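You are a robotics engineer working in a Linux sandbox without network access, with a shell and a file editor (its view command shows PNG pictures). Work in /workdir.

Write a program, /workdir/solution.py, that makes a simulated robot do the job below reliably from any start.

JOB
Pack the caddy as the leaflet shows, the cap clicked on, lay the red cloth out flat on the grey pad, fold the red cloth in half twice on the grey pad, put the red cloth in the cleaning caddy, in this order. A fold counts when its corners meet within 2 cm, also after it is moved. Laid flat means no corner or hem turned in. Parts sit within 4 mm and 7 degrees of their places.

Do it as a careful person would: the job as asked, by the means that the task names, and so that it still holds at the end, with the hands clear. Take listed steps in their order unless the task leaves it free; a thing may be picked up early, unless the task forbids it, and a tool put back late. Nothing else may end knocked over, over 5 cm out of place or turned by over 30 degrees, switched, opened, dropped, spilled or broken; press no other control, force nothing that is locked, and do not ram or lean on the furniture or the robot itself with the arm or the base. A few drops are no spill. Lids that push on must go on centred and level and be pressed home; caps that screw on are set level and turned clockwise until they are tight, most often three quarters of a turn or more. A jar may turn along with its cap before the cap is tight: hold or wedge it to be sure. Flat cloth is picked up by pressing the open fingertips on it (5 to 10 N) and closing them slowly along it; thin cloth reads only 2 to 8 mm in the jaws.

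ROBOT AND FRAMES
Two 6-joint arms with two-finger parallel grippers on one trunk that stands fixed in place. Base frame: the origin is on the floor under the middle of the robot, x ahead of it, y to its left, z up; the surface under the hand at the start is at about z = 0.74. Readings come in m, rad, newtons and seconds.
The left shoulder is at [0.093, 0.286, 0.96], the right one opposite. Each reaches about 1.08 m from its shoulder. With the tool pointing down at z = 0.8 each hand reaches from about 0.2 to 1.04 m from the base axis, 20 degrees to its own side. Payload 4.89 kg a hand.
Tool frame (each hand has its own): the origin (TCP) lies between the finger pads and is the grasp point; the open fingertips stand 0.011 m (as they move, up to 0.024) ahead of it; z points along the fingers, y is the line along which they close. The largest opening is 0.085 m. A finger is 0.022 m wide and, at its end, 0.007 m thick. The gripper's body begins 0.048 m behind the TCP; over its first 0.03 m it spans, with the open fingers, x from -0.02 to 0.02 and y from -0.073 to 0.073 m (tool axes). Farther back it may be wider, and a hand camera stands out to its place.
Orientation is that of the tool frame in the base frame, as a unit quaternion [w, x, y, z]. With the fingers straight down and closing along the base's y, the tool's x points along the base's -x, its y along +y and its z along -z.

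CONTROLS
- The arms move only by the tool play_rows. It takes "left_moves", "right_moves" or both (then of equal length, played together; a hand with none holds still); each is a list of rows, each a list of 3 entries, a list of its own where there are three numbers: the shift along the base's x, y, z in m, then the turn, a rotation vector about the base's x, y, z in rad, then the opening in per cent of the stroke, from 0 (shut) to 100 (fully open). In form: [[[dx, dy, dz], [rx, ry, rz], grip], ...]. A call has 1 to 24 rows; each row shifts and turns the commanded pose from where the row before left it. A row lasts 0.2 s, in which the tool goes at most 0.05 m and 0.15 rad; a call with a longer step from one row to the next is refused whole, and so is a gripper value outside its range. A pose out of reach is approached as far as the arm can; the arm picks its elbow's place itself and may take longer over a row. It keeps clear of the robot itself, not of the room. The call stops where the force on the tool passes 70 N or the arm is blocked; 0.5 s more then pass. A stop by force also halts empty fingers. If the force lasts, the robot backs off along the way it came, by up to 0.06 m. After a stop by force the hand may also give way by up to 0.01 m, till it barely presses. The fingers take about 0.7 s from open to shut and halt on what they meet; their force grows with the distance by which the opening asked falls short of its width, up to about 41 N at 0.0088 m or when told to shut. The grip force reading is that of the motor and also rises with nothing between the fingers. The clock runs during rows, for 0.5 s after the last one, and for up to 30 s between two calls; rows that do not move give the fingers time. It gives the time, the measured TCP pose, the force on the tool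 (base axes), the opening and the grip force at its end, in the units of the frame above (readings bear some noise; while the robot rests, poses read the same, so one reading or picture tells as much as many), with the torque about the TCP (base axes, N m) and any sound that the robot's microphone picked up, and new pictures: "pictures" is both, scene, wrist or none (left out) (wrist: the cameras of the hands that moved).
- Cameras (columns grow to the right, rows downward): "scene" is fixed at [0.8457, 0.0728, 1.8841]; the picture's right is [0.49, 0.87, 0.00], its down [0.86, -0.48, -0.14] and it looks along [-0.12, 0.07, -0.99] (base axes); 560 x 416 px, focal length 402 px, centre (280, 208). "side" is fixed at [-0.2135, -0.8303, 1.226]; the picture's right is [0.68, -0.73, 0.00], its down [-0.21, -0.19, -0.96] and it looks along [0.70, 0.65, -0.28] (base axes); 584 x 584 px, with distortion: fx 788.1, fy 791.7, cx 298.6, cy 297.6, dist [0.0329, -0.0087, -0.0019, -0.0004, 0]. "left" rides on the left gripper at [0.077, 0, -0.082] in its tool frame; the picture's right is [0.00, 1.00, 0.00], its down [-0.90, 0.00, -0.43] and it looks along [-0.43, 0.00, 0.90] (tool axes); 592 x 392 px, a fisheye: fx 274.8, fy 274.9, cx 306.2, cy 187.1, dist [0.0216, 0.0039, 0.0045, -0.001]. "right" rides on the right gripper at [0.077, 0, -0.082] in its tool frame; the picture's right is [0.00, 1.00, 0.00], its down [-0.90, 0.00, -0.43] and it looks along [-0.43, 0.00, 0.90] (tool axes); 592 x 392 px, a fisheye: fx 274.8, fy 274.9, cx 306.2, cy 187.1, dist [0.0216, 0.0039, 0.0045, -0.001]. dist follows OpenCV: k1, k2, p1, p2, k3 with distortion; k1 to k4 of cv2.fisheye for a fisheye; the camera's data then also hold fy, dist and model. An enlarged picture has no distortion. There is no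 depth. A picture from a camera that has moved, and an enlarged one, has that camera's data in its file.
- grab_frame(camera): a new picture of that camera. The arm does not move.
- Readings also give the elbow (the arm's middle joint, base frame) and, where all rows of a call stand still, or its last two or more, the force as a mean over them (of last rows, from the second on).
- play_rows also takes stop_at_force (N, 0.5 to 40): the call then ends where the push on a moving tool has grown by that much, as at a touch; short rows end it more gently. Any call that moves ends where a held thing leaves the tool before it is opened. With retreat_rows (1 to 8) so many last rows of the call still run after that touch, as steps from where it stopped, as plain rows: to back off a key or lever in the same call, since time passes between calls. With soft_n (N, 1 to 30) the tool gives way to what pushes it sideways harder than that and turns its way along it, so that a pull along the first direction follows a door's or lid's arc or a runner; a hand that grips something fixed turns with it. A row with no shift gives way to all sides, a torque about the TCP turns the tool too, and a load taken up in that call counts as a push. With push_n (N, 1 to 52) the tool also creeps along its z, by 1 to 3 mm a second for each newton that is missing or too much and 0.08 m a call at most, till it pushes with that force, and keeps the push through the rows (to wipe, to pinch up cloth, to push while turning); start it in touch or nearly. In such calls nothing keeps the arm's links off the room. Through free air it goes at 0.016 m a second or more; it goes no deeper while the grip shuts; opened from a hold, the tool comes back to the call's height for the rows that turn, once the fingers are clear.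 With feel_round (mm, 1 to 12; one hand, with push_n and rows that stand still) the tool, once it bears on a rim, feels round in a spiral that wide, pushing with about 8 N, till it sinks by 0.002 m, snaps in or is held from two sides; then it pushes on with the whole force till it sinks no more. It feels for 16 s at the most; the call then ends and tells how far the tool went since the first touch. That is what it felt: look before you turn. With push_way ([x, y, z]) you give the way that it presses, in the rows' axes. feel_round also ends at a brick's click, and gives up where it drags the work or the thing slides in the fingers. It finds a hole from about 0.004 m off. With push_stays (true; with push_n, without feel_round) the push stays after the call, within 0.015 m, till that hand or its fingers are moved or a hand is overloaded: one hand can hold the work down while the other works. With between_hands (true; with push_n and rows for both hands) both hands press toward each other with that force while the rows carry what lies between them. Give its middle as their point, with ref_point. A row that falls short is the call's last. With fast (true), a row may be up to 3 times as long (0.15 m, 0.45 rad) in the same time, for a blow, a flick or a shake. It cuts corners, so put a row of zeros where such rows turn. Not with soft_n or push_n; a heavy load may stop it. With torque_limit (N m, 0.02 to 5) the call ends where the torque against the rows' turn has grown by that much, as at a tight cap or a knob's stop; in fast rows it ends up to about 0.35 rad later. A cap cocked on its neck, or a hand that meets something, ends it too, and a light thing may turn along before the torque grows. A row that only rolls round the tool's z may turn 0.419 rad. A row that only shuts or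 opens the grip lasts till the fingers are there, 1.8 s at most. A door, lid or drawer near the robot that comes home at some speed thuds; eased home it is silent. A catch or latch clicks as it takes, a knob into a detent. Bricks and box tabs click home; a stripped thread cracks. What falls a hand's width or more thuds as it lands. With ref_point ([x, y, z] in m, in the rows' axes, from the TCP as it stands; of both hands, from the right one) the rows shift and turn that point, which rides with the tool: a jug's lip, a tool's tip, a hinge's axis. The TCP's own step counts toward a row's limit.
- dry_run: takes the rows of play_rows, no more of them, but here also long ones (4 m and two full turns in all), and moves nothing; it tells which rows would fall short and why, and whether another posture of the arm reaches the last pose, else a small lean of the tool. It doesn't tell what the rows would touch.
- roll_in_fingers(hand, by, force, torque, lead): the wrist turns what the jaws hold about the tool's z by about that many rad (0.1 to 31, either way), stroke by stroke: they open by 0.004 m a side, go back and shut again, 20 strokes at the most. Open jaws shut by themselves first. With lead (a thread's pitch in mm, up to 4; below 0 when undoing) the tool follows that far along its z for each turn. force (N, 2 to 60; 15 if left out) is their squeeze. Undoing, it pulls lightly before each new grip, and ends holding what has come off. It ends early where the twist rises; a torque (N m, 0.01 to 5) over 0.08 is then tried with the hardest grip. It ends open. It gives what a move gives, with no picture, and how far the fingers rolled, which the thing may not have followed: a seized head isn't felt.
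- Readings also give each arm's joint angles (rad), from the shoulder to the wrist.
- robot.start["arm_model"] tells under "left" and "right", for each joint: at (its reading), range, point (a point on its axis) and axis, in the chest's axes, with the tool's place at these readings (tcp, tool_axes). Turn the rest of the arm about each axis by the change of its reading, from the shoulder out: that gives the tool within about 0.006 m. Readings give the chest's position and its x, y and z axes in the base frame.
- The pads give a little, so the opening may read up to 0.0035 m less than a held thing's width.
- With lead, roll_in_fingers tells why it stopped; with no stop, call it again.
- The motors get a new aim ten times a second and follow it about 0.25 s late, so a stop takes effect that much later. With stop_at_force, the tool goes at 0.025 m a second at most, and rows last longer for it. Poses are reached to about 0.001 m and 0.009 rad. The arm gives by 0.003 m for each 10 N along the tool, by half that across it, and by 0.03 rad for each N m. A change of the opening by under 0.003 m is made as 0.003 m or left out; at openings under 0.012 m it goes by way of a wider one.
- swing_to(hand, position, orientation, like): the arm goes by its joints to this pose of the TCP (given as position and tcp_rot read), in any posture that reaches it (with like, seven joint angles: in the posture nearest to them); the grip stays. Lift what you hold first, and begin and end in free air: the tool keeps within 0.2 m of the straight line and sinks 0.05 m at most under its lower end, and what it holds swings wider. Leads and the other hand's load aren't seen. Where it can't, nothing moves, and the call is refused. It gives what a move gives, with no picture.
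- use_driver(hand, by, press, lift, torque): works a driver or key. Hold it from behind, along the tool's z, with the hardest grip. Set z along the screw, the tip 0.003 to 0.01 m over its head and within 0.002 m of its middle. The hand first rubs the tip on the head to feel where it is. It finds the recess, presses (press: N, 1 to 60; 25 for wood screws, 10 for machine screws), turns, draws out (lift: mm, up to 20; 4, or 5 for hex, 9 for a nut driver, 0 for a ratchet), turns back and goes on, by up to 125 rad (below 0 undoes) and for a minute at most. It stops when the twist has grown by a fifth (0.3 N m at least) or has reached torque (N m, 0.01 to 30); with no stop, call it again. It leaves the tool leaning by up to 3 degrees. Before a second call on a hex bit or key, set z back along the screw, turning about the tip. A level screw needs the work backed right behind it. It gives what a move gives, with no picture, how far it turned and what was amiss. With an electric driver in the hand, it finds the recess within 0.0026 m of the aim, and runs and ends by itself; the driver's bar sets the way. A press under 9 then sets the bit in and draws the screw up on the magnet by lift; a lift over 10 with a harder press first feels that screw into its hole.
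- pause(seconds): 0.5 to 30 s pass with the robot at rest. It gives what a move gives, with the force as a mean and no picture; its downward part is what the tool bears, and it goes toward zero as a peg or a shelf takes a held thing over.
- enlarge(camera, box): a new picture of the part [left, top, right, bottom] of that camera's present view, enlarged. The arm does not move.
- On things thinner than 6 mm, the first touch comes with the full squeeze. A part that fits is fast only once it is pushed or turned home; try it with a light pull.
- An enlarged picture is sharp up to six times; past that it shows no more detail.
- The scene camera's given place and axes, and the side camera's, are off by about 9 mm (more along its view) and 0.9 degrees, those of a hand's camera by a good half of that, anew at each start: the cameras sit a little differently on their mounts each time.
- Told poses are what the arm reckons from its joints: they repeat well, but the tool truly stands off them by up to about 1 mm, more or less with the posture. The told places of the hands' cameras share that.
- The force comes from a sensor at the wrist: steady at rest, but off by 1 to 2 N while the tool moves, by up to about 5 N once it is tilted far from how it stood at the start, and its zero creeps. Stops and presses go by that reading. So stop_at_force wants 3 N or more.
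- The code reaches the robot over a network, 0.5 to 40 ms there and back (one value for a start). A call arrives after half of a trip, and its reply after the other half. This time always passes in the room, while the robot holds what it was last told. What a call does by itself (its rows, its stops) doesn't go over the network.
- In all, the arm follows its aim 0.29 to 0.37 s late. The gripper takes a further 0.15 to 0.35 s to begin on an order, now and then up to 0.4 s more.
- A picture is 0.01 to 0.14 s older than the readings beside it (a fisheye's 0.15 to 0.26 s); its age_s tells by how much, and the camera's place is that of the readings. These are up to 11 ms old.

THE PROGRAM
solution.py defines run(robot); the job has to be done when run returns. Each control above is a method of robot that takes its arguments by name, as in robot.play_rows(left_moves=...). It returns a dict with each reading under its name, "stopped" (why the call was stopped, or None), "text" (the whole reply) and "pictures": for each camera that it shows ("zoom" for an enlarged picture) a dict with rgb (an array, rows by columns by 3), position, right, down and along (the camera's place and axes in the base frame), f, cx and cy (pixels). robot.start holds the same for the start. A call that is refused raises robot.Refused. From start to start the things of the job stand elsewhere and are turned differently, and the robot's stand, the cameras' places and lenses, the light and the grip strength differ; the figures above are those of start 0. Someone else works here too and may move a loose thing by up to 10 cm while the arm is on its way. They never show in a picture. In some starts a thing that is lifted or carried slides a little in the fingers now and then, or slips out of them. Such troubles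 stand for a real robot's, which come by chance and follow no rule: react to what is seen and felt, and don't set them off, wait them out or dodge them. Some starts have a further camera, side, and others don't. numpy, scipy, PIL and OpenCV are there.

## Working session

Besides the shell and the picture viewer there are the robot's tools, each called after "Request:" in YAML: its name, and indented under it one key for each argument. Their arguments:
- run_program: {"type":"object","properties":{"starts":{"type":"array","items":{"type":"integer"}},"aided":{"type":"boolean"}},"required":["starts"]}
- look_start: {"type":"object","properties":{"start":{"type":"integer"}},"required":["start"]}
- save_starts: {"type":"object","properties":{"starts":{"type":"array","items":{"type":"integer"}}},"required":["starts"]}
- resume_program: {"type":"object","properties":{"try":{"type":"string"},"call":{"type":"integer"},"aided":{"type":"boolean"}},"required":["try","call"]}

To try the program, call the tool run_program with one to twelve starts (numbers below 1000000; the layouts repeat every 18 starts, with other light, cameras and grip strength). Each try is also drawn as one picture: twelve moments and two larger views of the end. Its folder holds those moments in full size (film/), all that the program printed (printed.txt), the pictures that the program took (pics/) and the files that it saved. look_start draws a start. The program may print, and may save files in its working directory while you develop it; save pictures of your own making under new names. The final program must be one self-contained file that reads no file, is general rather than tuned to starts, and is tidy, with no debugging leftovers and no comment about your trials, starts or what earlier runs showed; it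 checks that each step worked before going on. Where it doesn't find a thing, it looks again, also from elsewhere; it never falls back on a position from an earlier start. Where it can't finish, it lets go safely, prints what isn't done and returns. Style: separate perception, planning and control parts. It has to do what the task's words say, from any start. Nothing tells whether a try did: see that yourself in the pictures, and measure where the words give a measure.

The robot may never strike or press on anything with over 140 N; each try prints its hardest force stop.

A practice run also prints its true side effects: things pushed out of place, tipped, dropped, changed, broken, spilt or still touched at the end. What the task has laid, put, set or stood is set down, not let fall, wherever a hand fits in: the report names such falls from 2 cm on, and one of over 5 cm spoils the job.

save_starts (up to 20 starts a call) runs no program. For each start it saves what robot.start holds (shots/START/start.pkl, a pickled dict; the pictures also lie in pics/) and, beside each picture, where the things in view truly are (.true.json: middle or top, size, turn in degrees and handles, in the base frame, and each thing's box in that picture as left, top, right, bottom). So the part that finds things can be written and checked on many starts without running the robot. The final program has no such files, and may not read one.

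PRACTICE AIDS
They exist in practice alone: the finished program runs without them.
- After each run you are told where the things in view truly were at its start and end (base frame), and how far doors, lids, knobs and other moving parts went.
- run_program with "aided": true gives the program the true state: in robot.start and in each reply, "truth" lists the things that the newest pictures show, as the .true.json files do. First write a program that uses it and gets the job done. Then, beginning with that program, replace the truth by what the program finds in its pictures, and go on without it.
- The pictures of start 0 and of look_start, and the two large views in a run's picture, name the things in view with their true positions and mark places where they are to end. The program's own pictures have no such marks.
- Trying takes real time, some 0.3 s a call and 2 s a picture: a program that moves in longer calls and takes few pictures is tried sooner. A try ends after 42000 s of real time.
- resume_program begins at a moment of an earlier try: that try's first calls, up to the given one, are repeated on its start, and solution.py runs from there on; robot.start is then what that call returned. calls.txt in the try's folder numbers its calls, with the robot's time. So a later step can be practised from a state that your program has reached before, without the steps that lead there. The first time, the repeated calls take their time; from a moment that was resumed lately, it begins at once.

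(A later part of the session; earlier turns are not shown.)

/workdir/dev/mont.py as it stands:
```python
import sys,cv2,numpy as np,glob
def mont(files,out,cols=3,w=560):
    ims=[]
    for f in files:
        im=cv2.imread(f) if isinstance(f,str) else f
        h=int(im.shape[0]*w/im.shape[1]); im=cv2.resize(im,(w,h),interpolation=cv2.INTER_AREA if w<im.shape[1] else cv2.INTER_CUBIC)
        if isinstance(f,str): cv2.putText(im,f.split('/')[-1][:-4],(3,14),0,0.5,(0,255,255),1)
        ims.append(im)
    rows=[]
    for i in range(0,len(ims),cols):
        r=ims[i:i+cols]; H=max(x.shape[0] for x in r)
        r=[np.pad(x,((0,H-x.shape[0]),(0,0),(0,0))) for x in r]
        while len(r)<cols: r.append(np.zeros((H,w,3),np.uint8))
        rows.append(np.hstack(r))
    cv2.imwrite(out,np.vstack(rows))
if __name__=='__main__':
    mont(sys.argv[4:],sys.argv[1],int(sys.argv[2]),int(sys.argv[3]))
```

View /workdir/runs/048_start70/film.png

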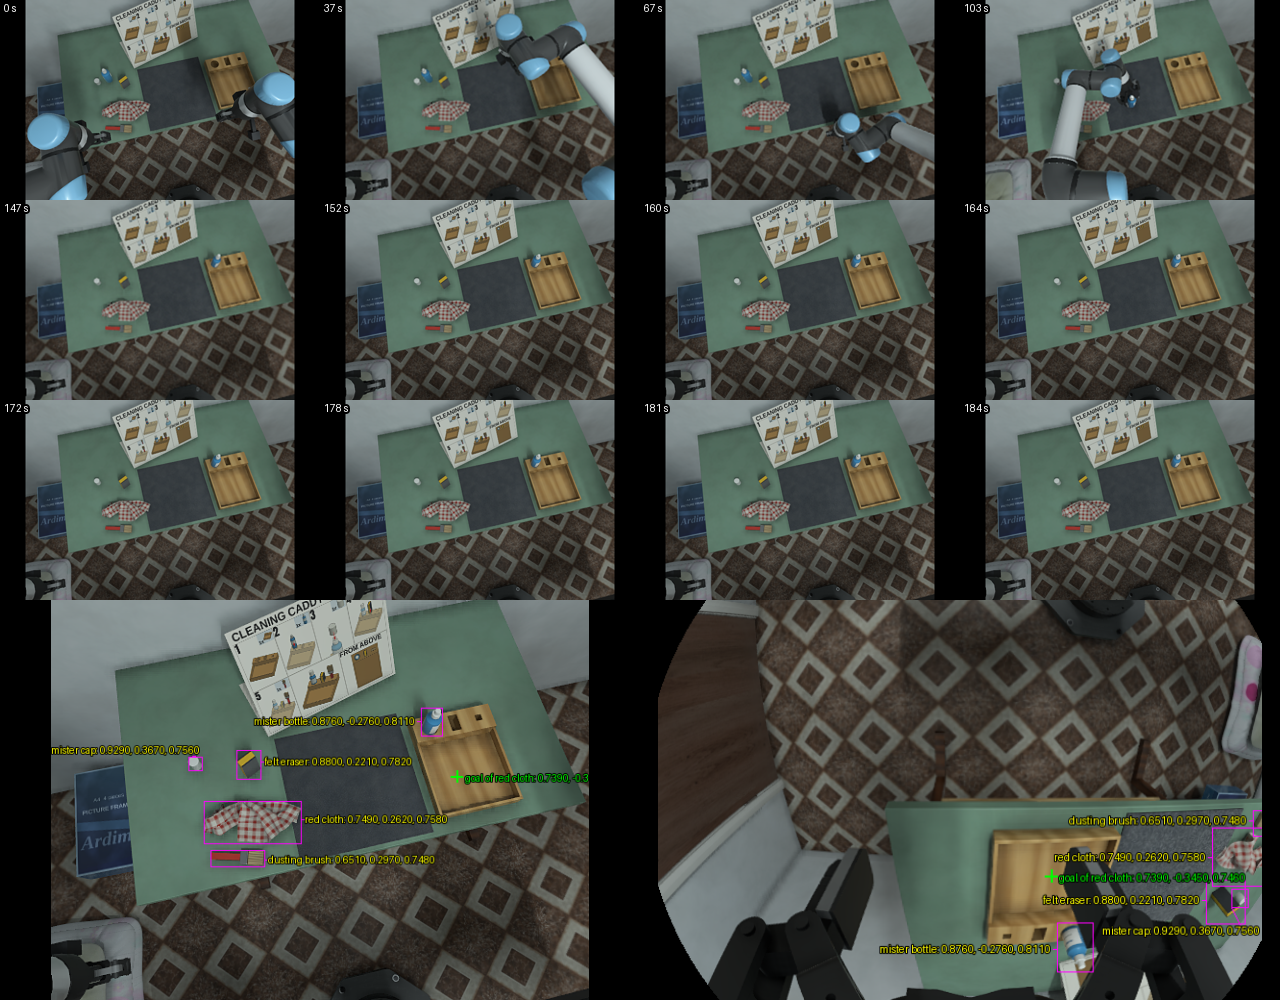

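```bash
cd /workdir/dev; cat src/72_survey.py
```

```text
# ======================================================================================
# Control: looking
# ======================================================================================

class Survey:
    """Takes pictures, and keeps the room up to date with what they show."""

    def __init__(self, rig, room):
        self.rig, self.room = rig, room
        self.views = {part: [] for part in PARTS}
        self.cap_known = False

    def begin(self):
        """Finds the pad and the table, and from the pad's outline how each camera sits on its mount."""
        rig, room = self.rig, self.room
        rig.move(PARKING)
        scene = rig.look("scene")
        room.pad = seen = Pad.spot(scene) or self.search_pad()
        room.leaflet = spot_leaflet(scene, room.pad)
        for _ in range(2):
            views = self.pad_views("left") + self.pad_views("right")
            guess = next(filter(None, map(Pad.spot, views)), room.pad)
            room.pad, shares = calibrate(guess, views, 0.05, 0.01)
            log("calibrated", room.pad.p, np.round(shares, 2))  #D
            if np.median(shares) > 0.6:
                break
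        room.pad = calibrate(self.touch_pad(), views, 0.005)[0]
        log("touched", room.pad.p)  #D
        rig.park()
        aim_camera(scene, seen.p, room.pad.p)
        calibrate(room.pad, [rig.zoom("scene", room.pad.p, 0.56)], 1e-5)
        room.outline = spot_table(scene, room.pad)
        runs = np.arange(Pad.SIDE / 2, 0.4, 0.002)
        room.brink = runs[within(room.outline, room.pad.apply(np.outer(runs, [-1, 0, 0])))].max(initial=runs[0])
        self.touch_brink()

    def search_pad(self):
        """Looks for the pad again, then with each hand's camera from high up."""
        rig = self.rig
        pad = Pad.spot(rig.look("scene"))
        for hand in HANDS:
            if pad is None:
                rig.move({hand: Pose([0.55, 0.12 * SIDES[hand], 1.15], tool_axes())})
                pad = Pad.spot(rig.look(hand))
                rig.move({hand: PARKING[hand]})
        if pad is None:
            raise Hopeless("the grey pad is not to be seen")
        return pad

    def touch_brink(self):
        """Feels with the side of the shut fingers just where the table ends."""
        rig, room = self.rig, self.room
        ahead = room.pad.R[:, 0]
        tool = Pose(room.pad.apply([-room.brink - 0.011, -0.05, finger_reach(0.0) - 0.018]),
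                    tool_axes(bearing(ahead)))
        rig.travel("right", tool.shifted(-0.04 * ahead), 0.0)
        touched = (rig.move({"right": tool.shifted(-0.008 * ahead)}, step=0.005, stop_at_force=4.0)
                   or rig.move({"right": tool.shifted(0.012 * ahead)}, step=0.001, stop_at_force=3.0))
        if touched:
            room.brink -= (rig.pose("right").p - tool.p) @ ahead
        log("brink", touched, room.brink, room.pad.p[0] - room.brink, rig.force("right"))  #D
        rig.move({"right": tool.shifted(-0.04 * ahead)})

    def touch_pad(self):
        """The pad's pose, with its height as the shut fingertips feel it."""
        rig, pad = self.rig, self.room.pad
        tool = Pose(pad.apply([-0.08, -0.06, finger_reach(0.0)]), tool_axes())
        rig.travel("right", tool.raised(0.04), 0.0)
        touched = (rig.move({"right": tool.raised(0.006)}, step=0.005, stop_at_force=4.0)
                   or rig.move({"right": tool.raised(-0.008)}, step=0.001, stop_at_force=3.0))
        height = rig.pose("right").p[2] - tool.p[2]
        rig.move({"right": tool.raised(0.04)})
        return pad.raised(height) if touched and abs(height) < 0.006 else pad

    def pad_views(self, hand):
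        """Views of the pad from all round, taken with one hand."""
        rig, side, views = self.rig, SIDES[hand], []
        rig.park(other_hand(hand))
        for yaws, leans in (((0.0,), (0.45,)), ((-1.5 * side, -1.2 * side), (-0.2, 0.0, 0.2)),
                            ((0.0,), (-0.1, 0.1)), ((1.5 * side, 1.2 * side), (-0.2, 0.0, 0.2)),
                            ((2.6 * side, 2.2 * side), (-0.5, -0.7))):
            pose = plan_look(rig.arms[hand], rig.cameras[hand].mount, self.room.pad.p, 0.38,
                             self.room, yaws, leans)
            if pose:
                rig.travel(hand, pose)
                views.append(rig.look(hand))
        return views

    def screened(self, view, without=None):
        return view.behind(self.room.boxes(without, cloth=False))

    def overview(self):
        """Finds the caddy, the leaflet, the loose parts and the cloth with the scene camera."""
        rig, room = self.rig, self.room
        rig.park()
        scene = rig.look("scene")
        room.leaflet = spot_leaflet(scene, room.pad)
        guesses = list(filter(None, [Caddy.spot(scene, room.table), room.caddy])) or [self.search_caddy()]
        zooms, fits = [rig.zoom("scene", guesses[0].raised(Caddy.HEIGHT).p, 0.42)], []
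        for room.caddy in guesses:
            fits.append(Caddy.refine(room.caddy, [zooms[0].behind(room.part_boxes())], 0.01))
        log("  caddy fits", [round(fit[1], 2) for fit in fits])  #D
        room.caddy = max(fits, key=lambda fit: fit[1])[0]
        earlier, room.loose = room.loose, {}
        for part in (BOTTLE, ERASER, BRUSH, CAP):
            if part in room.packed:
                continue
            hints = [scene.on_level(middle, room.table + 0.02)
                     for middle in colour_blobs(self.screened(scene), part.key, room.outline)[:3]]
            best = FAIR_FIT
            for hint in ([earlier[part].p] if part in earlier else []) + hints:
                view = next((z for z in zooms if z.frames(hint, 75)), None)
                if view is None:
                    view = rig.zoom("scene", hint, 0.42)
                    zooms.append(view)
                best = max(best, self.spot(part, view, best))
                if best > SURE_FIT:
                    break
        room.heap = spot_heap(scene.behind(room.part_boxes()), room.table, room.outline)
        told(self)  #D

    def sweep(self, near):
        """Yields slanting views of the whole table, taken with the hands from a point outward and from two sides."""
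        pad = self.room.pad
        grid = pad.apply(brick((-0.08, 0.14), (-0.55, -0.3, 0.0, 0.3, 0.55), (0.0,)))
        points = [at_height(near, pad.p[2])] + sorted(grid, key=lambda point: np.linalg.norm(point - near))
        for yaws, point in itertools.product(((0.0, 0.6, -0.6), (1.3, -1.3)), points):
            hand = HANDS[int(point[1] < pad.p[1])]
            if self.peer(hand, point, 0.36, yaws=yaws, leans=(0.3, 0.45, 0.15, 0.0)):
                yield self.rig.zoom(hand, point, 0.42)

    def search_caddy(self):
        """Looks for the caddy with the hands' cameras."""
        for view in self.sweep(self.room.pad.p):
            caddy = Caddy.spot(self.rig.look(view.camera.name), self.room.table)
            if caddy:
                self.rig.park()
                return caddy
        raise Hopeless("the caddy is not to be seen")

    def cloth(self):
        """Finds the caddy and the cloth, and takes the cloth's shape; with a hand's camera if need be."""
        room = self.room
        self.overview()
        for view in itertools.chain([None], self.sweep(room.pad.p)):
            if view:
                room.heap = spot_heap(view.behind(room.part_boxes()), room.table, room.outline)
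            if room.heap:
                middle = at_height(room.heap.pose.p, room.level_at(room.heap.pose.p) + 0.002)
                size = max(2 * np.linalg.norm(room.heap.half[:2]) + 0.06, 0.3)
                sheet = self.cloth_round(middle, size, view.camera.name if view else "scene")
                if sheet.share:
                    return sheet
        raise Hopeless("the cloth is not to be seen")

    def cloth_round(self, middle, size, camera="scene"):
        """The cloth as an enlarged view of this size shows it round a point."""
        view = self.rig.zoom(camera, middle, size).behind(self.room.part_boxes() + [self.room.leaflet])
        return Sheet(view, middle, size + 0.04, self.room.outline)

    def spot(self, part, view, least):
        """Seeks a part in a view and notes its pose if the fit passes least; returns the fit, or zero."""
        view = self.screened(view, part)
        pose, score = spot_part(part, view, self.room.outline, self.room.level_at)
        log("  spot", part.name, view.camera.name, round(score, 2), pose and pose.p)  #D
        if score > least:
            self.room.loose[part], self.views[part] = pose, [view]
            self.cap_known &= part is not CAP
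        return score if score > least else 0.0

    def peer(self, hand, point, distance, **choices):
        """Takes the hand's camera to where it looks at the point; tells whether it could."""
        rig = self.rig
        pose = plan_look(rig.arms[hand], rig.cameras[hand].mount, point, distance, self.room, **choices)
        if pose:
            rig.park(other_hand(hand))
            rig.travel(hand, pose, STROKE)
        return pose is not None

    def find(self, part, near):
        """Looks for a part from above, in its seat, in the caddy, and from a point on all over the table."""
        room = self.room
        self.overview()
        seen = room.loose.get(part)
        if seen is None or np.linalg.norm((seen.p - room.seat(part).p)[:2]) < 0.03:
            self.check_seat(part)
        if room.loose.get(part) is seen and (seen is None or room.in_caddy(seen.p, 0.015)):
            self.check_tray(part)
        if part not in room.loose and not any(self.spot(part, view, GOOD_FIT) for view in self.sweep(near)):
            raise Hopeless("the %s is not to be seen" % part.name)

    def check_tray(self, part):
        """Seeks a part that has fallen into the caddy or onto its walls, from above and then from aside."""
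        rig, room = self.rig, self.room
        rig.park()
        view = rig.zoom("scene", room.caddy.p, 0.42).behind(room.part_boxes(part) + [room.leaflet])
        pose, score = max((spot_part(model, view, room.outline, lambda _: room.table + height, PROPPED)
                           for model in ([part, FELT] if part is ERASER else [part])
                           for height in (Caddy.FLOOR, Caddy.WALL_HEIGHT)), key=lambda fit: fit[1])
        log("  on the caddy", round(score, 2), pose and off(rig, part, pose))  #D
        if score > FAIR_FIT and self.peer("right", pose.p, 0.24, leans=np.arange(0.2, 0.9, 0.1)):
            views = [view, self.close_up("right", part, pose)]
            pose, score = refine_part(part, pose, views, PROPPED, WIDE_REACHES)
            log("  from aside", round(score, 2), off(rig, part, pose))  #D
            if score > FAIR_FIT + 0.05:
                room.loose[part], self.views[part] = pose, views

    def close_up(self, hand, part, pose):
        return self.screened(self.rig.zoom(hand, pose.p, 1.1 * part.size.max() + 0.05), part)

    def check_loose(self, hand, part):
        """Takes a close look at a loose part, and finds it anew if it has been moved."""
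        room = self.room
        view = self.close_up(hand, part, room.loose[part])
        pose, score = reconsider(part, refine_part(part, room.loose[part], [view]), view)
        unmoved = np.linalg.norm(pose.p - room.loose[part].p) < 0.004
        log("  check", part.name, round(score, 2), off(self.rig, part, pose))  #D
        if score > GOOD_FIT:
            self.views[part] = self.views[part][-2:] + [view] if unmoved else [view]
            room.loose[part] = refine_part(part, pose, self.views[part], reaches=(0.004, 0.003))[0]
            log("  joint", len(self.views[part]), off(self.rig, part, room.loose[part]))  #D
            return room.loose[part]
        propped, score = refine_part(part, pose, self.views[part][-2:] + [view], PROPPED, WIDE_REACHES)
        log("  propped", round(score, 2), off(self.rig, part, propped))  #D
        if not self.spot(part, self.rig.zoom(hand, pose.p, 0.4), max(score, SURE_FIT) - 0.04):
            if score < GOOD_FIT:
                del room.loose[part]
                raise Trouble("the %s is not where it was seen" % part.name)
            room.loose[part], self.views[part] = propped, self.views[part] + [view]
        return room.loose[part]

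    def in_hand(self, hand):
        """The held part's pose in the tool's frame as the hand's camera shows it; None if it does not."""
        tool, (part, held) = self.rig.pose(hand), self.rig.loads[hand]
        view = self.close_up(hand, part, tool @ held).seen_from(tool)
        tips = Pose([0.0, 0.0, finger_reach(self.rig.gap(hand))])
        guesses = [tips @ Pose(np.zeros(3), turn([0.0, pivot, 0.0])) @ tips.inverse() @ held
                   for pivot in (0.0, 0.15, -0.15)]
        pose, share = max((fit_pose(part, guess, [view], GRIPPED, (0.008, 0.004, 0.002, 0.001))
                           for guess in guesses), key=lambda fit: fit[1])
        log("  in hand", part.name, round(share, 2), (1000 * (pose.p - held.p)).round(1), np.degrees(turn_between(held.R, pose.R)).round(1), off(self.rig, part, tool @ pose))  #D
        return pose if share > 0.35 else None

    def check_cap(self):
        """Looks at an end of the loose cap, to tell its open end from its top."""
        rig, room = self.rig, self.room
        cap = room.loose[CAP]
        for hand in sorted(HANDS, key=lambda h: np.linalg.norm(cap.p - rig.arms[h].base)):
            endwise = wrap(bearing(cap.R[:, 2]) - rig.arms[hand].outward(cap.p), math.pi)
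            choices = {} if abs(cap.R[2, 2]) > 0.7 else dict(
                yaws=endwise + np.array([0.0, 0.5, -0.5, 0.8, -0.8]), leans=(0.35, 0.6))
            if self.peer(hand, cap.p, 0.22, **choices):
                cap = self.check_loose(hand, CAP)
                view = self.views[CAP][-1]
                seen = refine_part(CAP, cap, [view], reaches=(0.003, 0.0015))[0]
                facing = cap.R[:, 2] @ unit(view.pose.p - cap.p)
                log("  hollow", round(hollowness(view, seen), 2), round(facing, 2))  #D
                if abs(facing) > 0.3:
                    if (hollowness(view, seen) > 0.2) == (facing > 0):
                        room.loose[CAP] = Pose(cap.p, cap.R * [1, -1, -1])
                    self.cap_known = True
                    return

    def check_caddy(self, hand, point):
        """Takes a close look at the caddy round a point; returns how far that point has moved."""
        rig, room = self.rig, self.room
        part, held = rig.loads[hand] or (None, None)
        screens = room.part_boxes(part) + (part.boxes(rig.pose(hand) @ held) if part else [])
        before = room.caddy
        pose, share = Caddy.refine(before, [rig.zoom(hand, point, 0.3).behind(screens)])
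        log("  caddy", round(share, 2), caddy_off(rig, pose))  #D
        if share < FAIR_FIT:
            wide = rig.look(hand).behind(screens)
            guesses = [before, Caddy.spot(rig.look("scene"), room.table), Caddy.spot(wide, room.table)]
            pose, share = max((Caddy.refine(guess, [wide], 0.02) for guess in guesses if guess),
                              key=lambda fit: fit[1])
            log("  caddy anew", round(share, 2), caddy_off(rig, pose))  #D
            if share < 0.4:
                raise Trouble("the caddy is not where it was seen")
        room.caddy = pose
        return np.linalg.norm((pose @ before.inverse()).apply(point) - point)

    def track_caddy(self, screen):
        """Looks at the caddy past the hands and a screen."""
        rig, room = self.rig, self.room
        before, screens = room.caddy, room.part_boxes() + [screen]
        pose, share = Caddy.refine(before, [rig.zoom("scene", before.p, 0.42).behind(screens)], 0.01)
        log("  tracked", round(share, 2), caddy_off(rig, pose))  #D
        if share < FAIR_FIT:
            guess = Caddy.spot(rig.look("scene"), room.table) or before
            pose, share = Caddy.refine(guess, [rig.zoom("scene", guess.p, 0.42).behind([screen])], 0.02)
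            log("  tracked anew", round(share, 2), caddy_off(rig, pose))  #D
        if share > FAIR_FIT:
            room.caddy = pose

    def check_seat(self, part):
        """Looks at a part's place; a part that is seen there counts as loose at that pose."""
        room = self.room
        elsewhere, room.loose[part] = room.loose.get(part), room.seat(part).raised(0.01)
        reached = self.peer("right", room.seat(part).p, 0.24, leans=np.arange(0.2, 0.9, 0.1))
        del room.loose[part]
        if not reached:
            raise Trouble("the caddy is out of reach")
        self.check_caddy("right", room.seat(part).p)
        seat = room.seat(part)
        view = self.close_up("right", part, seat)
        fits = [refine_part(part, seat.raised(height), [view], (0.001, 0.001, 0.004, 0.03, 0.03, 0.05),
                            (0.006, 0.004, 0.002)) for height in (0.0, 0.01, 0.02)]
        pose, score = max(fits, key=lambda fit: fit[1] - 4.0 * abs(fit[0].p[2] - seat.p[2]))
        log("  seated", part.name, [round(f[1], 2) for f in fits], (pose.p - seat.p) * 1000, round(part.offset(pose, seat)[1], 3), off(self.rig, part, pose))  #D
        if score > 0.45:
            room.loose[part], self.views[part] = pose, []
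        elif elsewhere:
            room.loose[part] = elsewhere
```

```bash
cd /workdir/dev; cat src/35_parts.py src/55_room.py; grep -n "def spot_leaflet" -A32 src/30_fixtures.py
```

```text
# ======================================================================================
# Perception: the loose parts
# ======================================================================================

# The doubt about a part's pose: on a level top, propped on something, and between the fingers.
RESTING = (0.01, 0.01, 0.0, 0.0, 0.0, 0.3)
PROPPED = (0.01, 0.01, 0.01, 0.25, 0.25, 0.25)
GRIPPED = (0.004, 0.001, 0.004, 0.01, 0.1, 0.01)
WIDE_REACHES = (0.015, 0.008, 0.004, 0.002)
FAIR_FIT, GOOD_FIT, SURE_FIT = 0.55, 0.68, 0.79


def lathe(*profile):
    """Corners of a solid of revolution about z, from pairs of radius and height."""
    angles = np.arange(32) * math.pi / 16
    return [[r * math.cos(a), r * math.sin(a), z] for r, z in profile for a in angles]


class Piece:
    """A convex piece of a part, of one colour; joined names the faces that others cover."""

    def __init__(self, corners, colour, tint=None, joined=(), label=(1.0, 1.0)):
        hull = ConvexHull(corners)
        self.corners, self.colour, self.tint, self.label = hull.points, colour, tint, label
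        self.faces = hull.equations
        self.planes = np.unique(hull.equations.round(7), axis=0)
        self.bare = ~(self.faces[:, :3] @ np.reshape(joined, (-1, 3)).T > 0.999).any(1)
        self.face, slot = np.divmod(np.arange(3 * len(self.faces)), 3)
        self.neighbour = hull.neighbors[self.face, slot]
        self.apex, self.a, self.b = (hull.points[hull.simplices[self.face, (slot + k) % 3]]
                                     for k in range(3))

    def entry(self, eye, rays):
        """How far each ray runs from the eye to this piece; infinity where it misses."""
        height = self.planes[:, :3] @ eye + self.planes[:, 3]
        slope = rays @ self.planes[:, :3].T
        slope[np.abs(slope) < 1e-9] = 1e-9
        reach = -height / slope
        enters = np.where(slope < 0, reach, 0.0).max(1)
        return np.where(enters < np.where(slope > 0, reach, np.inf).min(1), enters, np.inf)

    def outline(self, eye):
        """Edges round the faces that show from the eye."""
        shown = self.bare & (self.faces[:, :3] @ eye + self.faces[:, 3] > 0)
        rim = np.flatnonzero(shown[self.face] & ~shown[self.neighbour])
        lengths = np.linalg.norm(self.b[rim] - self.a[rim], axis=1)
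        counts = np.ceil(lengths / 0.003).astype(int)
        share = np.concatenate([[]] + [(np.arange(n) + 0.5) / n for n in counts])[:, None]
        a, b, apex = (np.repeat(v[rim], counts, axis=0) for v in (self.a, self.b, self.apex))
        along = (b - a) / np.repeat(lengths, counts)[:, None]
        out = (a - apex) - along * ((a - apex) * along).sum(1, keepdims=True)
        points = a + share * (b - a)
        edges = Edges(points, along, out / np.linalg.norm(out, axis=1, keepdims=True), self.tint)
        return edges.only(~self.labelled(points))

    def labelled(self, points):
        return (points[:, 2] > self.label[0]) & (points[:, 2] < self.label[1])


class Part:
    """A loose part; its frame lies in its middle, and z points up when it is in its place.

    rests lists the part's axes that can point up as it lies or stands, the wanted one first;
    grips lists (point, closing axis, width, squeeze) for the fingers; twins lists the turns that
    leave it as it is, or is None for a round part. It is known by the colour of its first piece."""

    def __init__(self, name, pieces, rests, grips, twins):
        self.name, self.pieces, self.grips = name, pieces, grips
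        self.round = twins is None
        self.twins = [turn(UP * k * math.pi / 12) for k in range(24)] if self.round else twins
        self.corners = np.vstack([p.corners for p in pieces])
        self.size = np.ptp(self.corners, axis=0)
        self.rests = [turn(unit(np.cross(up, UP) + [1e-9, 0, 0]) * math.acos(up[2])) for up in rests]
        self.key = pieces[0].colour
        grid = np.stack(np.meshgrid(*[np.linspace(-s / 2 + 0.006, s / 2 - 0.006, max(2, int(s / 0.011)))
                                      for s in self.size]), -1).reshape(-1, 3)
        depth = np.max([-(grid @ p.planes[:, :3].T + p.planes[:, 3]).max(1) for p in pieces], axis=0)
        self.balls = np.column_stack([grid, np.full(len(grid), 0.007)])[depth > -0.003]

    def resting(self, R, point, level):
        """The pose in which the part, turned by R, rests on this level over the point."""
        return Pose(at_height(point, level - (self.corners @ R[2]).min()), R)

    def boxes(self, pose):
        return [Box(pose @ Pose((p.corners.min(0) + p.corners.max(0)) / 2),
                    np.ptp(p.corners, axis=0), self.round) for p in self.pieces]

    def nearest_twin(self, pose, like):
        """The pose that looks like the first and is turned most like the second."""
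        if self.round:
            tilt = np.cross(like.R[:, 2], pose.R[:, 2])
            angle = math.atan2(np.linalg.norm(tilt), like.R[:, 2] @ pose.R[:, 2])
            return Pose(pose.p, turn(unit(tilt + 1e-9 * like.R[:, 0]) * angle) @ like.R)
        return Pose(pose.p, max((pose.R @ t for t in self.twins),
                                key=lambda R: np.trace(R.T @ like.R)))

    def offset(self, pose, other):
        """How far (m, rad) the part is from one pose to the other."""
        return (np.linalg.norm(pose.p - other.p),
                np.linalg.norm(turn_between(self.nearest_twin(pose, other).R, other.R)))

    def balls_at(self, pose):
        return np.column_stack([pose.apply(self.balls[:, :3]), self.balls[:, 3]])

    def first_hits(self, eye, rays):
        """The piece that each ray meets first (-1 for none), and how far away."""
        reach = np.array([p.entry(eye, rays) for p in self.pieces])
        return np.where(np.isfinite(reach.min(0)), reach.argmin(0), -1), reach.min(0)

    def edges(self, eye):
        edges = Edges()
        for piece in self.pieces:
            if piece.tint is None:
                continue
            outline = piece.outline(eye)
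            if not len(outline.points):
                continue
            away = outline.points - eye
            distance = np.linalg.norm(away, axis=1)
            rays = away / distance[:, None]
            _, reach = self.first_hits(eye, rays)
            aside = np.cross(rays, outline.along)
            aside *= (np.sign((aside * outline.outward).sum(1))
                      / (np.linalg.norm(aside, axis=1) + 1e-9))[:, None]
            behind, _ = self.first_hits(eye, away + 0.0015 * aside)
            alike = np.array([p.colour == piece.colour for p in self.pieces] + [False])[behind]
            edges += outline.only((reach > distance - 0.001) & ~alike)
        return edges


BOTTLE = Part("mister bottle",
              [Piece(lathe((0.021, -0.063), (0.021, 0.0242), (0.0177, 0.0298), (0.012, 0.0366)),
                     "blue", BLUISH, [UP], label=(-0.033, 0.018)),
               Piece(lathe((0.011, 0.0366), (0.011, 0.0488)), "white", WHITISH, [-UP]),
               Piece(lathe((0.0067, 0.0488), (0.0067, 0.063)), "white", WHITISH, [-UP])],
              [(0, 0, 1), (1, 0, 0)], [((0, 0, 0.012), (0, 1, 0), 0.042, 0.008)], None)
CAP = Part("mister cap", [Piece(lathe((0.0145, -0.016), (0.0145, 0.016)), "white", WHITISH)],
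           [(0, 0, 1), (1, 0, 0)], [((0, 0, 0.002), (0, 1, 0), 0.029, 0.006)], None)
ERASER_LAYERS = [brick(span, (-0.0225, 0.0225), (-0.0425, 0.0425))
                 for span in ((0.0082, 0.0123), (-0.0082, 0.0082), (-0.0123, -0.0082))]
ERASER_CORE = Piece(ERASER_LAYERS[1], "yellow", YELLOWISH, [(1, 0, 0), (-1, 0, 0)])
ERASER = Part("felt eraser", [ERASER_CORE, Piece(ERASER_LAYERS[0], "dark"), Piece(ERASER_LAYERS[2], "dark")],
              [(0, 0, 1), (0, 1, 0), (1, 0, 0)],
              [((0, 0, 0.026), (1, 0, 0), 0.025, 0.014), ((0, 0, 0.026), (0, 1, 0), 0.045, 0.02)],
              [np.diag(d) for d in ((1, 1, 1), (-1, -1, 1), (1, -1, -1), (-1, 1, -1))])
# Seen from above, an eraser that lies flat shows nothing but felt.
FELT = Part(ERASER.name, [Piece(ERASER_LAYERS[0], "dark", DARK, [(-1, 0, 0)]), ERASER_CORE,
                          Piece(ERASER_LAYERS[2], "dark")], [(1, 0, 0)], ERASER.grips, ERASER.twins)
BRUSH = Part("dusting brush",
             [Piece(brick((-0.008, 0.008), (-0.008, 0.008), (-0.0675, 0.0115)), "red", REDDISH, [UP]),
              Piece(brick((-0.019, 0.019), (-0.008, 0.008), (0.0115, 0.031)), "grey"),
              Piece(brick((-0.018, 0.018), (-0.007, 0.007), (0.031, 0.0685)), "wood", WOODEN, [-UP])],
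             [(0, 1, 0), (1, 0, 0)],
             [((0, 0, 0.02), (1, 0, 0), 0.038, 0.008), ((0, 0, 0.02), (0, 1, 0), 0.016, 0.008)],
             [np.diag(d) for d in ((1, 1, 1), (-1, -1, 1))])
PARTS = (BOTTLE, CAP, ERASER, BRUSH)


class Patch:
    """A sparse grid of a view's pixels round a point, against which poses of a part are scored."""

    def __init__(self, view, point, radius, count=44):
        half = radius / view.pixel_size(point)
        steps = np.linspace(-half, half, count)
        grid = np.round(view.project(point) + np.stack(np.meshgrid(steps, steps), -1)).astype(int)
        self.shape, self.view = grid.shape[:2], view
        self.pixels = np.clip(grid.reshape(-1, 2), 0, view.lens.size - 1)
        self.rays = view.rays(grid.reshape(-1, 2))
        self.seen = view.shows(view.pose.p + self.rays * np.linalg.norm(point - view.pose.p))

    def mask(self, colour):
        return getattr(self.view.colours, colour)[self.pixels[:, 1], self.pixels[:, 0]] & self.seen

    def paint(self, part, pose):
        """For each pixel, the piece of the part that should show there; -1 for none, -2 for a label."""
        eye, rays = pose.inverse().apply(self.view.pose.p), self.rays @ pose.R
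        pieces, reach = part.first_hits(eye, rays)
        first = np.flatnonzero(pieces == 0)
        pieces[first[part.pieces[0].labelled(eye + rays[first] * reach[first, None])]] = -2
        return pieces

    def likeness(self, part, pose):
        """0 to 1: how well the colours bear out the part at this pose."""
        pieces = self.paint(part, pose)
        shown = (pieces >= 0) & self.seen
        key = self.mask(part.key)
        if ((pieces == 0) & self.seen).sum() < 4:
            return 0.0
        near = ndimage.binary_dilation((pieces != -1).reshape(self.shape), iterations=4).ravel()
        stray = (key & near & (pieces == -1)).sum()
        right = sum((self.mask("grey" if p.colour in ("white", "dark") else p.colour)
                     & (pieces == i)).sum() for i, p in enumerate(part.pieces))
        own = (key & (pieces == 0)).sum() / (((pieces == 0) & self.seen).sum() + stray)
        in_view = min(1.0, 3.0 * shown.sum() / (pieces >= 0).sum())
        return in_view * (0.5 * own + 0.5 * right / (shown.sum() + stray))


def colour_blobs(view, colour, outline):
    """Middles (pixels) of the patches of one colour that lie over the table, largest first."""
    least, bridge = {"white": (0.015, 0.0), "red": (0.009, 0.0), "blue": (0.004, 0.05),
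                     "yellow": (0.003, 0.004), "dark": (0.02, 0.0)}[colour]
    level = TABLE_HEIGHT + 0.02
    pixel = view.pixel_size(view.on_level(view.lens.size / 2.0, level))
    mask = getattr(view.colours, colour).astype(np.uint8)
    mask = cv2.morphologyEx(mask, cv2.MORPH_OPEN, np.ones((max(2, int(least / pixel)),) * 2))
    labels, count = ndimage.label(cv2.dilate(mask, np.ones((1 + int(bridge / pixel),) * 2)))
    blobs = []
    for index, window in enumerate(ndimage.find_objects(labels), 1):
        rows, columns = np.nonzero((labels[window] == index) & (mask[window] > 0))
        middle = np.array([columns.mean() + window[1].start, rows.mean() + window[0].start])
        point = view.on_level(middle, level)
        area = len(rows) * view.pixel_size(point) ** 2
        if 1.2e-4 < area < 8e-3 and view.shows([point])[0] and within(outline, point, 0.02):
            blobs.append((area, middle))
    return [middle for _, middle in sorted(blobs, key=lambda b: -b[0])]


def refine_part(part, pose, views, doubt=RESTING, reaches=(0.01, 0.005, 0.0025, 0.0015)):
    """The pose near this one that fits the views best, and a score (0 to 1) that trusts the last view most."""
    fitted, share = fit_pose(part, pose, views, doubt, reaches)
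    patch = Patch(views[-1], fitted.p, 0.6 * part.size.max() + 0.012)
    fits = [(fitted, 0.6 * patch.likeness(part, fitted) + 0.4 * share)]
    if part is ERASER and abs(pose.R[2, 0]) > 0.7:
        felt_up = pose.R if pose.R[2, 0] > 0 else pose.R * [-1, -1, 1]
        fits.append(refine_part(FELT, Pose(pose.p, felt_up), views, doubt, reaches))
    return max(fits, key=lambda fit: fit[1])


def reconsider(part, fit, view, doubt=RESTING):
    """A poor fit of a long part that lies, or a better one: shifted along it, or turned end for end."""
    pose, score = fit
    if pose is None or score > SURE_FIT or part is CAP or abs(pose.R[2, 2]) > 0.5:
        return fit
    rivals = [refine_part(part, Pose(pose.p + run * at_height(pose.R[:, 2], 0.0), turn(UP * angle) @ pose.R),
                          [view], doubt, WIDE_REACHES)
              for angle in (0.0, math.pi) for run in (-0.03, -0.012, 0.012, 0.03)]
    return max([fit] + rivals, key=lambda rival: rival[1] - 0.04 * (rival is not fit))


def spot_part(part, view, outline, level_at, doubt=RESTING):
    """The pose of the part, near a resting one, that fits the view best, and its score (0 to 1)."""
    best = (None, 0.0)
    for middle in colour_blobs(view, part.key, outline)[:8]:
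        guesses = []
        for number, rest in enumerate(part.rests):
            anchor = view.on_level(middle, part.resting(rest, UP, TABLE_HEIGHT).p[2])
            level = level_at(anchor)
            patch = Patch(view, anchor, part.size.max() * (0.9 if part is BRUSH else 0.75) + 0.01, 36)
            half_turn = part in (ERASER, FELT, CAP)
            yaws = [0.0] if part.round and not number else np.arange(0, 6.28 / (1 + half_turn), 0.3927)
            for yaw in yaws:
                pose = part.resting(turn(UP * yaw) @ rest, anchor, level)
                drawn = patch.pixels[patch.paint(part, pose) == 0]
                if len(drawn):
                    pose = pose.shifted(view.on_level(middle, pose.p[2])
                                        - view.on_level(drawn.mean(0), pose.p[2]))
                    guesses.append((patch.likeness(part, pose) - 0.04 * number, number, pose))
        for likeness, number, pose in sorted(guesses, key=lambda g: -g[0])[:5]:
            if likeness > 0.3:
                pose, score = refine_part(part, pose, [view], doubt)
                if within(outline, pose.p):
                    best = max(best, (pose, score - 0.04 * number), key=lambda b: b[1])
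        if best[1] > SURE_FIT:
            break
    return reconsider(part, best, view, doubt)


def hollowness(view, cap):
    """How much darker the middle of the cap's end that faces the camera is than that end's rim."""
    end = np.array([0.0, 0.0, math.copysign(0.016, cap.R[:, 2] @ (view.pose.p - cap.p))])
    rim, *inner = (view.sample(view.project(cap.apply(Edges.ring(end, r, BRIGHT).points))[None],
                               view.colours.level) for r in (0.0128, 0.008, 0.004))
    return math.log(np.median(rim) / np.percentile(inner, 20))
SLIDE = 0.03


class Room:
    """What stands where, as far as it is known."""

    SEATS = {part: Pose(socket + UP * (middle - Caddy.SOCKET_DEPTH), turn(UP * math.pi / 2))
             for part, socket, middle in ((BOTTLE, Caddy.ROUND_SOCKET, 0.063),
                                          (CAP, Caddy.ROUND_SOCKET, 0.116),
                                          (ERASER, Caddy.WIDE_SOCKET, 0.0425),
                                          (BRUSH, Caddy.SMALL_SOCKET, 0.0675))}

    def __init__(self):
        self.pad = self.caddy = self.leaflet = self.heap = self.outline = None
        self.brink = 0.5  # how far before the pad's middle the table ends
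        self.loose = {}
        self.packed = set()

    @property
    def table(self):
        return self.pad.p[2] - Pad.THICKNESS

    def slab(self, top):
        """A box for the table, from its near edge on and up to this height over the pad."""
        return Box(self.pad @ Pose([1.0 - self.brink, 0.0, top - 0.4]), (2.0, 4.0, 0.8))

    def seat(self, part):
        return self.caddy @ self.SEATS[part]

    def level_at(self, points):
        """Height of the table, the pad or the caddy under the points."""
        level = np.where((np.abs(self.pad.inverse().apply(points)[..., :2]) < Pad.SIDE / 2).all(-1),
                         self.pad.p[2], self.table)
        if self.caddy is None:
            return level
        on_block = self.caddy.inverse().apply(points)[..., 0] > Caddy.SIZE[0] / 2 - Caddy.BLOCK
        return np.where(self.in_caddy(points), self.table + np.where(on_block, Caddy.HEIGHT, Caddy.FLOOR), level)

    def in_caddy(self, points, margin=0.0):
        return (np.abs(self.caddy.inverse().apply(points)[..., :2]) < np.array(Caddy.SIZE) / 2 + margin).all(-1)

    def part_boxes(self, without=None):
        poses = {**self.loose, **{part: self.seat(part) for part in self.packed}}
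        return [box for part, pose in poses.items() if part is not without
                for box in part.boxes(pose)]

    def boxes(self, without=None, cloth=True):
        """All that stands up from the table."""
        return (self.part_boxes(without) + ([] if self.caddy is None else Caddy.boxes(self.caddy))
                + [box for box in (self.leaflet, self.heap if cloth else None) if box is not None])


def glide(arm, a, b):
    """Close poses from a to b, along which the wrist stays inside its range."""
    tilt = np.cross(a.R[:, 2], b.R[:, 2])
    tilt = unit(tilt) * math.atan2(np.linalg.norm(tilt), a.R[:, 2] @ b.R[:, 2])
    first, last = arm.roll(a), arm.roll(b)

    def between(count):
        return [arm.rolled(a.p + t * (b.p - a.p), turn(t * tilt) @ a.R[:, 2], first + t * (last - first))
                for t in np.arange(count + 1) / count]

    rough = between(8)
    swing = max(np.linalg.norm(turn_between(p.R, q.R)) for p, q in zip(rough, rough[1:])) * 8
    return between(max(1, math.ceil(np.linalg.norm(b.p - a.p) / 0.038), math.ceil(swing / 0.125)))[1:]


def plan_route(arm, start, goal, gap, room, other_arm, load=None):
    """A path from start to goal that keeps clear and low; load is (part, its pose in the tool)."""
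    boxes = Boxes(room.boxes(without=load and load[0]) + [room.slab(0.0)])

    def clearance(pose):
        balls = arm.balls(pose, gap)
        if load:
            balls = np.vstack([balls, load[0].balls_at((pose @ load[1]).raised(-SLIDE / 2))])
        return min(boxes.gap(balls), ball_gap(balls, other_arm) - 0.01)

    def lifted(pose, height):
        return arm.drawn_in(Pose(at_height(pose.p, height), pose.R))

    def least_height(pose, margin):
        return next((z for z in np.arange(pose.p[2], 1.3, 0.015)
                     if clearance(lifted(pose, z)) > margin), np.inf)

    def route(track, margin):
        """The track, raised over what is in its way."""
        needs = [min(margin, at_start + 0.25 * np.linalg.norm(q.p - start.p),
                     at_goal + 0.25 * np.linalg.norm(q.p - goal.p)) for q in track]
        heights = np.array([least_height(q, need) for q, need in zip(track, needs)])
        if not np.isfinite(heights).all():
            return None
        bumps = np.where(heights > [q.p[2] for q in track], heights, 0.0)
        apart = np.abs(np.subtract.outer(*[np.arange(len(track))] * 2))
        heights = np.maximum(heights, (bumps - 0.025 * np.maximum(apart - 1, 0)).max(1))
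        path = [start] + [lifted(q, z) for q, z in zip(track, heights)] + [goal]
        needs = [at_start] + needs + [at_goal]
        for a, b, need in zip(path, path[1:], np.minimum(needs[:-1], needs[1:])):
            if not arm.reaches(b, 0.003) or clearance(a.toward(b, 0.5)) < min(need, 0.012) - 0.002:
                return None
        return [b for a, b in zip(path, path[1:])
                if np.linalg.norm(b.p - a.p) + np.abs(b.R - a.R).max() > 1e-4] or [goal]

    at_start, at_goal = clearance(start) - 0.002, clearance(goal) - 0.002
    direct = [start] + glide(arm, start, goal)
    hubs = [arm.drawn_in(direct[len(direct) // 2], inward) for inward in (0.12, 0.25, -0.16)]
    tracks = [direct] + [[start] + glide(arm, start, hub) + glide(arm, hub, goal) for hub in hubs]
    for margin in (0.028, 0.012):
        routes = []
        for track in tracks:
            routes += filter(None, [route(track, margin)])
            if routes and not load:
                break
        if routes:
            return min(routes, key=lambda r: sum(q.p[2] - room.table for q in r))
    raise Trouble("no free way for the hand")


def plan_look(arm, mount, target, distance, room, yaws=(0.0, 0.6, -0.6, 1.2, -1.2), leans=None):
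    """A pose from which the hand's camera looks at the target from this far; None if there is none."""
    boxes = Boxes(room.boxes())
    for lean in np.arange(-0.2, 0.9, 0.1) if leans is None else leans:
        for yaw in yaws:
            R = tool_axes(arm.outward(target) + yaw, lean)
            pose = Pose(target - R @ (distance * mount.R[:, 2] + mount.p), R)
            if arm.reaches(pose, 0.02) and boxes.gap(arm.balls(pose, STROKE)) > 0.035:
                return pose
    return None
129:def spot_leaflet(view, pad):
130-    """A box round the leaflet, which leans back from its lower edge behind the pad."""
131-    plan = Plan(pad.apply([0.3, 0.0, -Pad.THICKNESS]), (0.4, 1.1), 0.004)
132-    colours = Colours(plan.picture(view))
133-    white = colours.grey & (colours.level > 1.45 * np.median(colours.level[colours.green]))
134-    white = cv2.morphologyEx(white.astype(np.uint8), cv2.MORPH_CLOSE, np.ones((3, 3)))
135-    labels, count = ndimage.label(white)
136-    sizes = np.bincount(labels.ravel(), minlength=2)[1:]
137-    foot, yaw, width = pad.apply([Pad.SIDE / 2, 0.0, 0.0]), 0.0, 0.7
138-    if count and sizes.max() * plan.step ** 2 > 0.01:
139-        sheet = labels == 1 + sizes.argmax()
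140-        rows = np.flatnonzero(sheet.any(1))
141-        front = plan.point(np.column_stack([sheet[rows].argmax(1), rows]))
142-        best = 0
143-        for angle in np.radians(np.arange(-35, 36, 1.0)):
144-            depth = front @ heading(angle)
145-            near = depth < np.sort(depth)[4] + 0.007
146-            if near.sum() > max(best, 40):
147-                best, side = near.sum(), front[near] @ heading(angle + math.pi / 2)
148-                foot = (np.sort(depth)[4] * heading(angle)
149-                        + (side.min() + side.max()) / 2 * heading(angle + math.pi / 2))
150-                yaw, width = angle, np.ptp(side) + 0.02
151-    leaning = Pose(at_height(foot, plan.z), turn(UP * yaw) @ turn([0.0, 0.55, 0.0]))
152-    return Box(leaning @ Pose([0.05, 0.0, 0.16]), (0.1, width, 0.38))
153-
154-
155-def spot_table(view, pad):
156-    """The outline of the green table, as far as the view shows it or the pad lies on it."""
157-    plan = Plan(at_height(WORK_AREA[0], pad.p[2] - Pad.THICKNESS), WORK_AREA[1], 0.005)
158-    green = Colours(plan.picture(view)).green & plan.seen(view)
159-    green = cv2.morphologyEx(green.astype(np.uint8), cv2.MORPH_OPEN, np.ones((5, 5)))
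160-    labels, _ = ndimage.label(green)
161-    large = np.flatnonzero(np.bincount(labels.ravel()) * plan.step ** 2 > 0.02)
```

```bash
cd /workdir/dev; grep -n "class View" -A75 src/20_camera.py; sed -n 1,30p lib.py; cat ../runs/048_start70/pics/117_zoom.json | head -c 600; python3 mont.py ../v/a.png 3 560 ../runs/048_start70/pics/{114_scene,115_zoom,116_zoom,117_zoom,058_scene,061_zoom}.png
```

```text
73:class View:
74-    """One picture, with the balls of the arms that may hide things in it."""
75-
76-    def __init__(self, camera, picture, blockers=None):
77-        self.camera = camera
78-        self.lens = Lens(picture)
79-        self.told = told_pose(picture)
80-        self.rgb = picture["rgb"].astype(np.float32) * camera.gains
81-        self.blockers = np.zeros((0, 4)) if blockers is None else blockers
82-        self.screens = Boxes([])
83-        self.colours = Colours(cv2.GaussianBlur(self.rgb, (0, 0), 1.0))
84-
85-    def behind(self, boxes):
86-        """The same view, in which what these boxes cover counts as hidden."""
87-        view = copy.copy(self)
88-        view.screens = Boxes(boxes)
89-        return view
90-
91-    def seen_from(self, frame):
92-        """The same view, with its camera and the arms given in this frame."""
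93-        view, inverse = self.behind([]), frame.inverse()
94-        view.told = inverse @ self.told
95-        view.blockers = np.column_stack([inverse.apply(self.blockers[:, :3]), self.blockers[:, 3]])
96-        return view
97-
98-    @property
99-    def pose(self):
100-        return self.told @ self.camera.correction
101-
102-    def project(self, points):
103-        pose = self.pose
104-        return self.lens.pixels((np.asarray(points, float) - pose.p) @ pose.R)
105-
106-    def rays(self, pixels):
107-        return self.lens.rays(pixels) @ self.pose.R.T
108-
109-    def on_level(self, pixels, z):
110-        """Where the pixels' rays meet the level plane at height z."""
111-        rays, eye = self.rays(pixels), self.pose.p
112-        return eye + rays * ((z - eye[2]) / np.minimum(rays[..., 2], -1e-3))[..., None]
113-
114-    def pixel_size(self, point):
115-        return np.linalg.norm(point - self.pose.p) / self.lens.f[0]
116-
117-    def frames(self, points, margin=2.0):
118-        px = self.project(points)
119-        inside = ((px > margin) & (px < self.lens.size - 1 - margin)).all(-1)
120-        if self.lens.fisheye:
121-            inside &= np.linalg.norm(px - self.lens.centre, axis=-1) < 1.03 * self.lens.f[0]
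122-        return inside
123-
124-    def shows(self, points, margin=2.0):
125-        """Which of the points lie in the picture and are not hidden."""
126-        points = np.asarray(points, float)
127-        eye = self.pose.p
128-        reach = np.linalg.norm(points - eye, axis=1)
129-        balls = self.blockers[:, :3] - eye
130-        along = (points - eye) / reach[:, None] @ balls.T
131-        hit = (((balls ** 2).sum(1) - along ** 2 < self.blockers[:, 3] ** 2)
132-               & (along > 0) & (along < reach[:, None]))
133-        return self.frames(points, margin) & ~hit.any(1) & ~self.screens.hide(eye, points)
134-
135-    def sample(self, pixels, image=None):
136-        """The picture's values at a two-dimensional array of pixels."""
137-        pixels = np.asarray(pixels, np.float32)
138-        return cv2.remap(self.rgb if image is None else image, pixels[..., 0], pixels[..., 1],
139-                         cv2.INTER_LINEAR)
140-
141-
142-class Colours:
143-    """Masks of the colours that occur, by hue alone where that tells them apart."""
144-
145-    def __init__(self, rgb):
146-        logs = np.log(rgb + 2.0)
147-        red, blue = logs[..., 0] - logs[..., 1], logs[..., 2] - logs[..., 1]
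148-        self.level = rgb.mean(-1)
"""Pack the cleaning caddy, then spread, fold and stow the red cloth."""

import copy
import functools
import heapq
import itertools
import math

import cv2
import numpy as np
from scipy import ndimage
from scipy.spatial import ConvexHull
from scipy.spatial.distance import cdist
from scipy.spatial.transform import Rotation

HANDS = ("left", "right")
SIDES = {"left": 1.0, "right": -1.0}
STROKE = 0.085
UP = np.array([0.0, 0.0, 1.0])


class Trouble(Exception):
    """A step cannot go on as planned."""


class Stopped(Trouble):
    """The robot ended a motion early."""


class Hopeless(Exception):
{"position": [0.4352, 0.1127, 1.7852], "right": [-0.232, -0.9727, 0.0], "down": [-0.9255, 0.2207, -0.3077], "along": [0.2993, -0.0714, -0.9515], "f": 1075.5, "cx": 504.0, "cy": 59.1, "age_s": 0.025}
```

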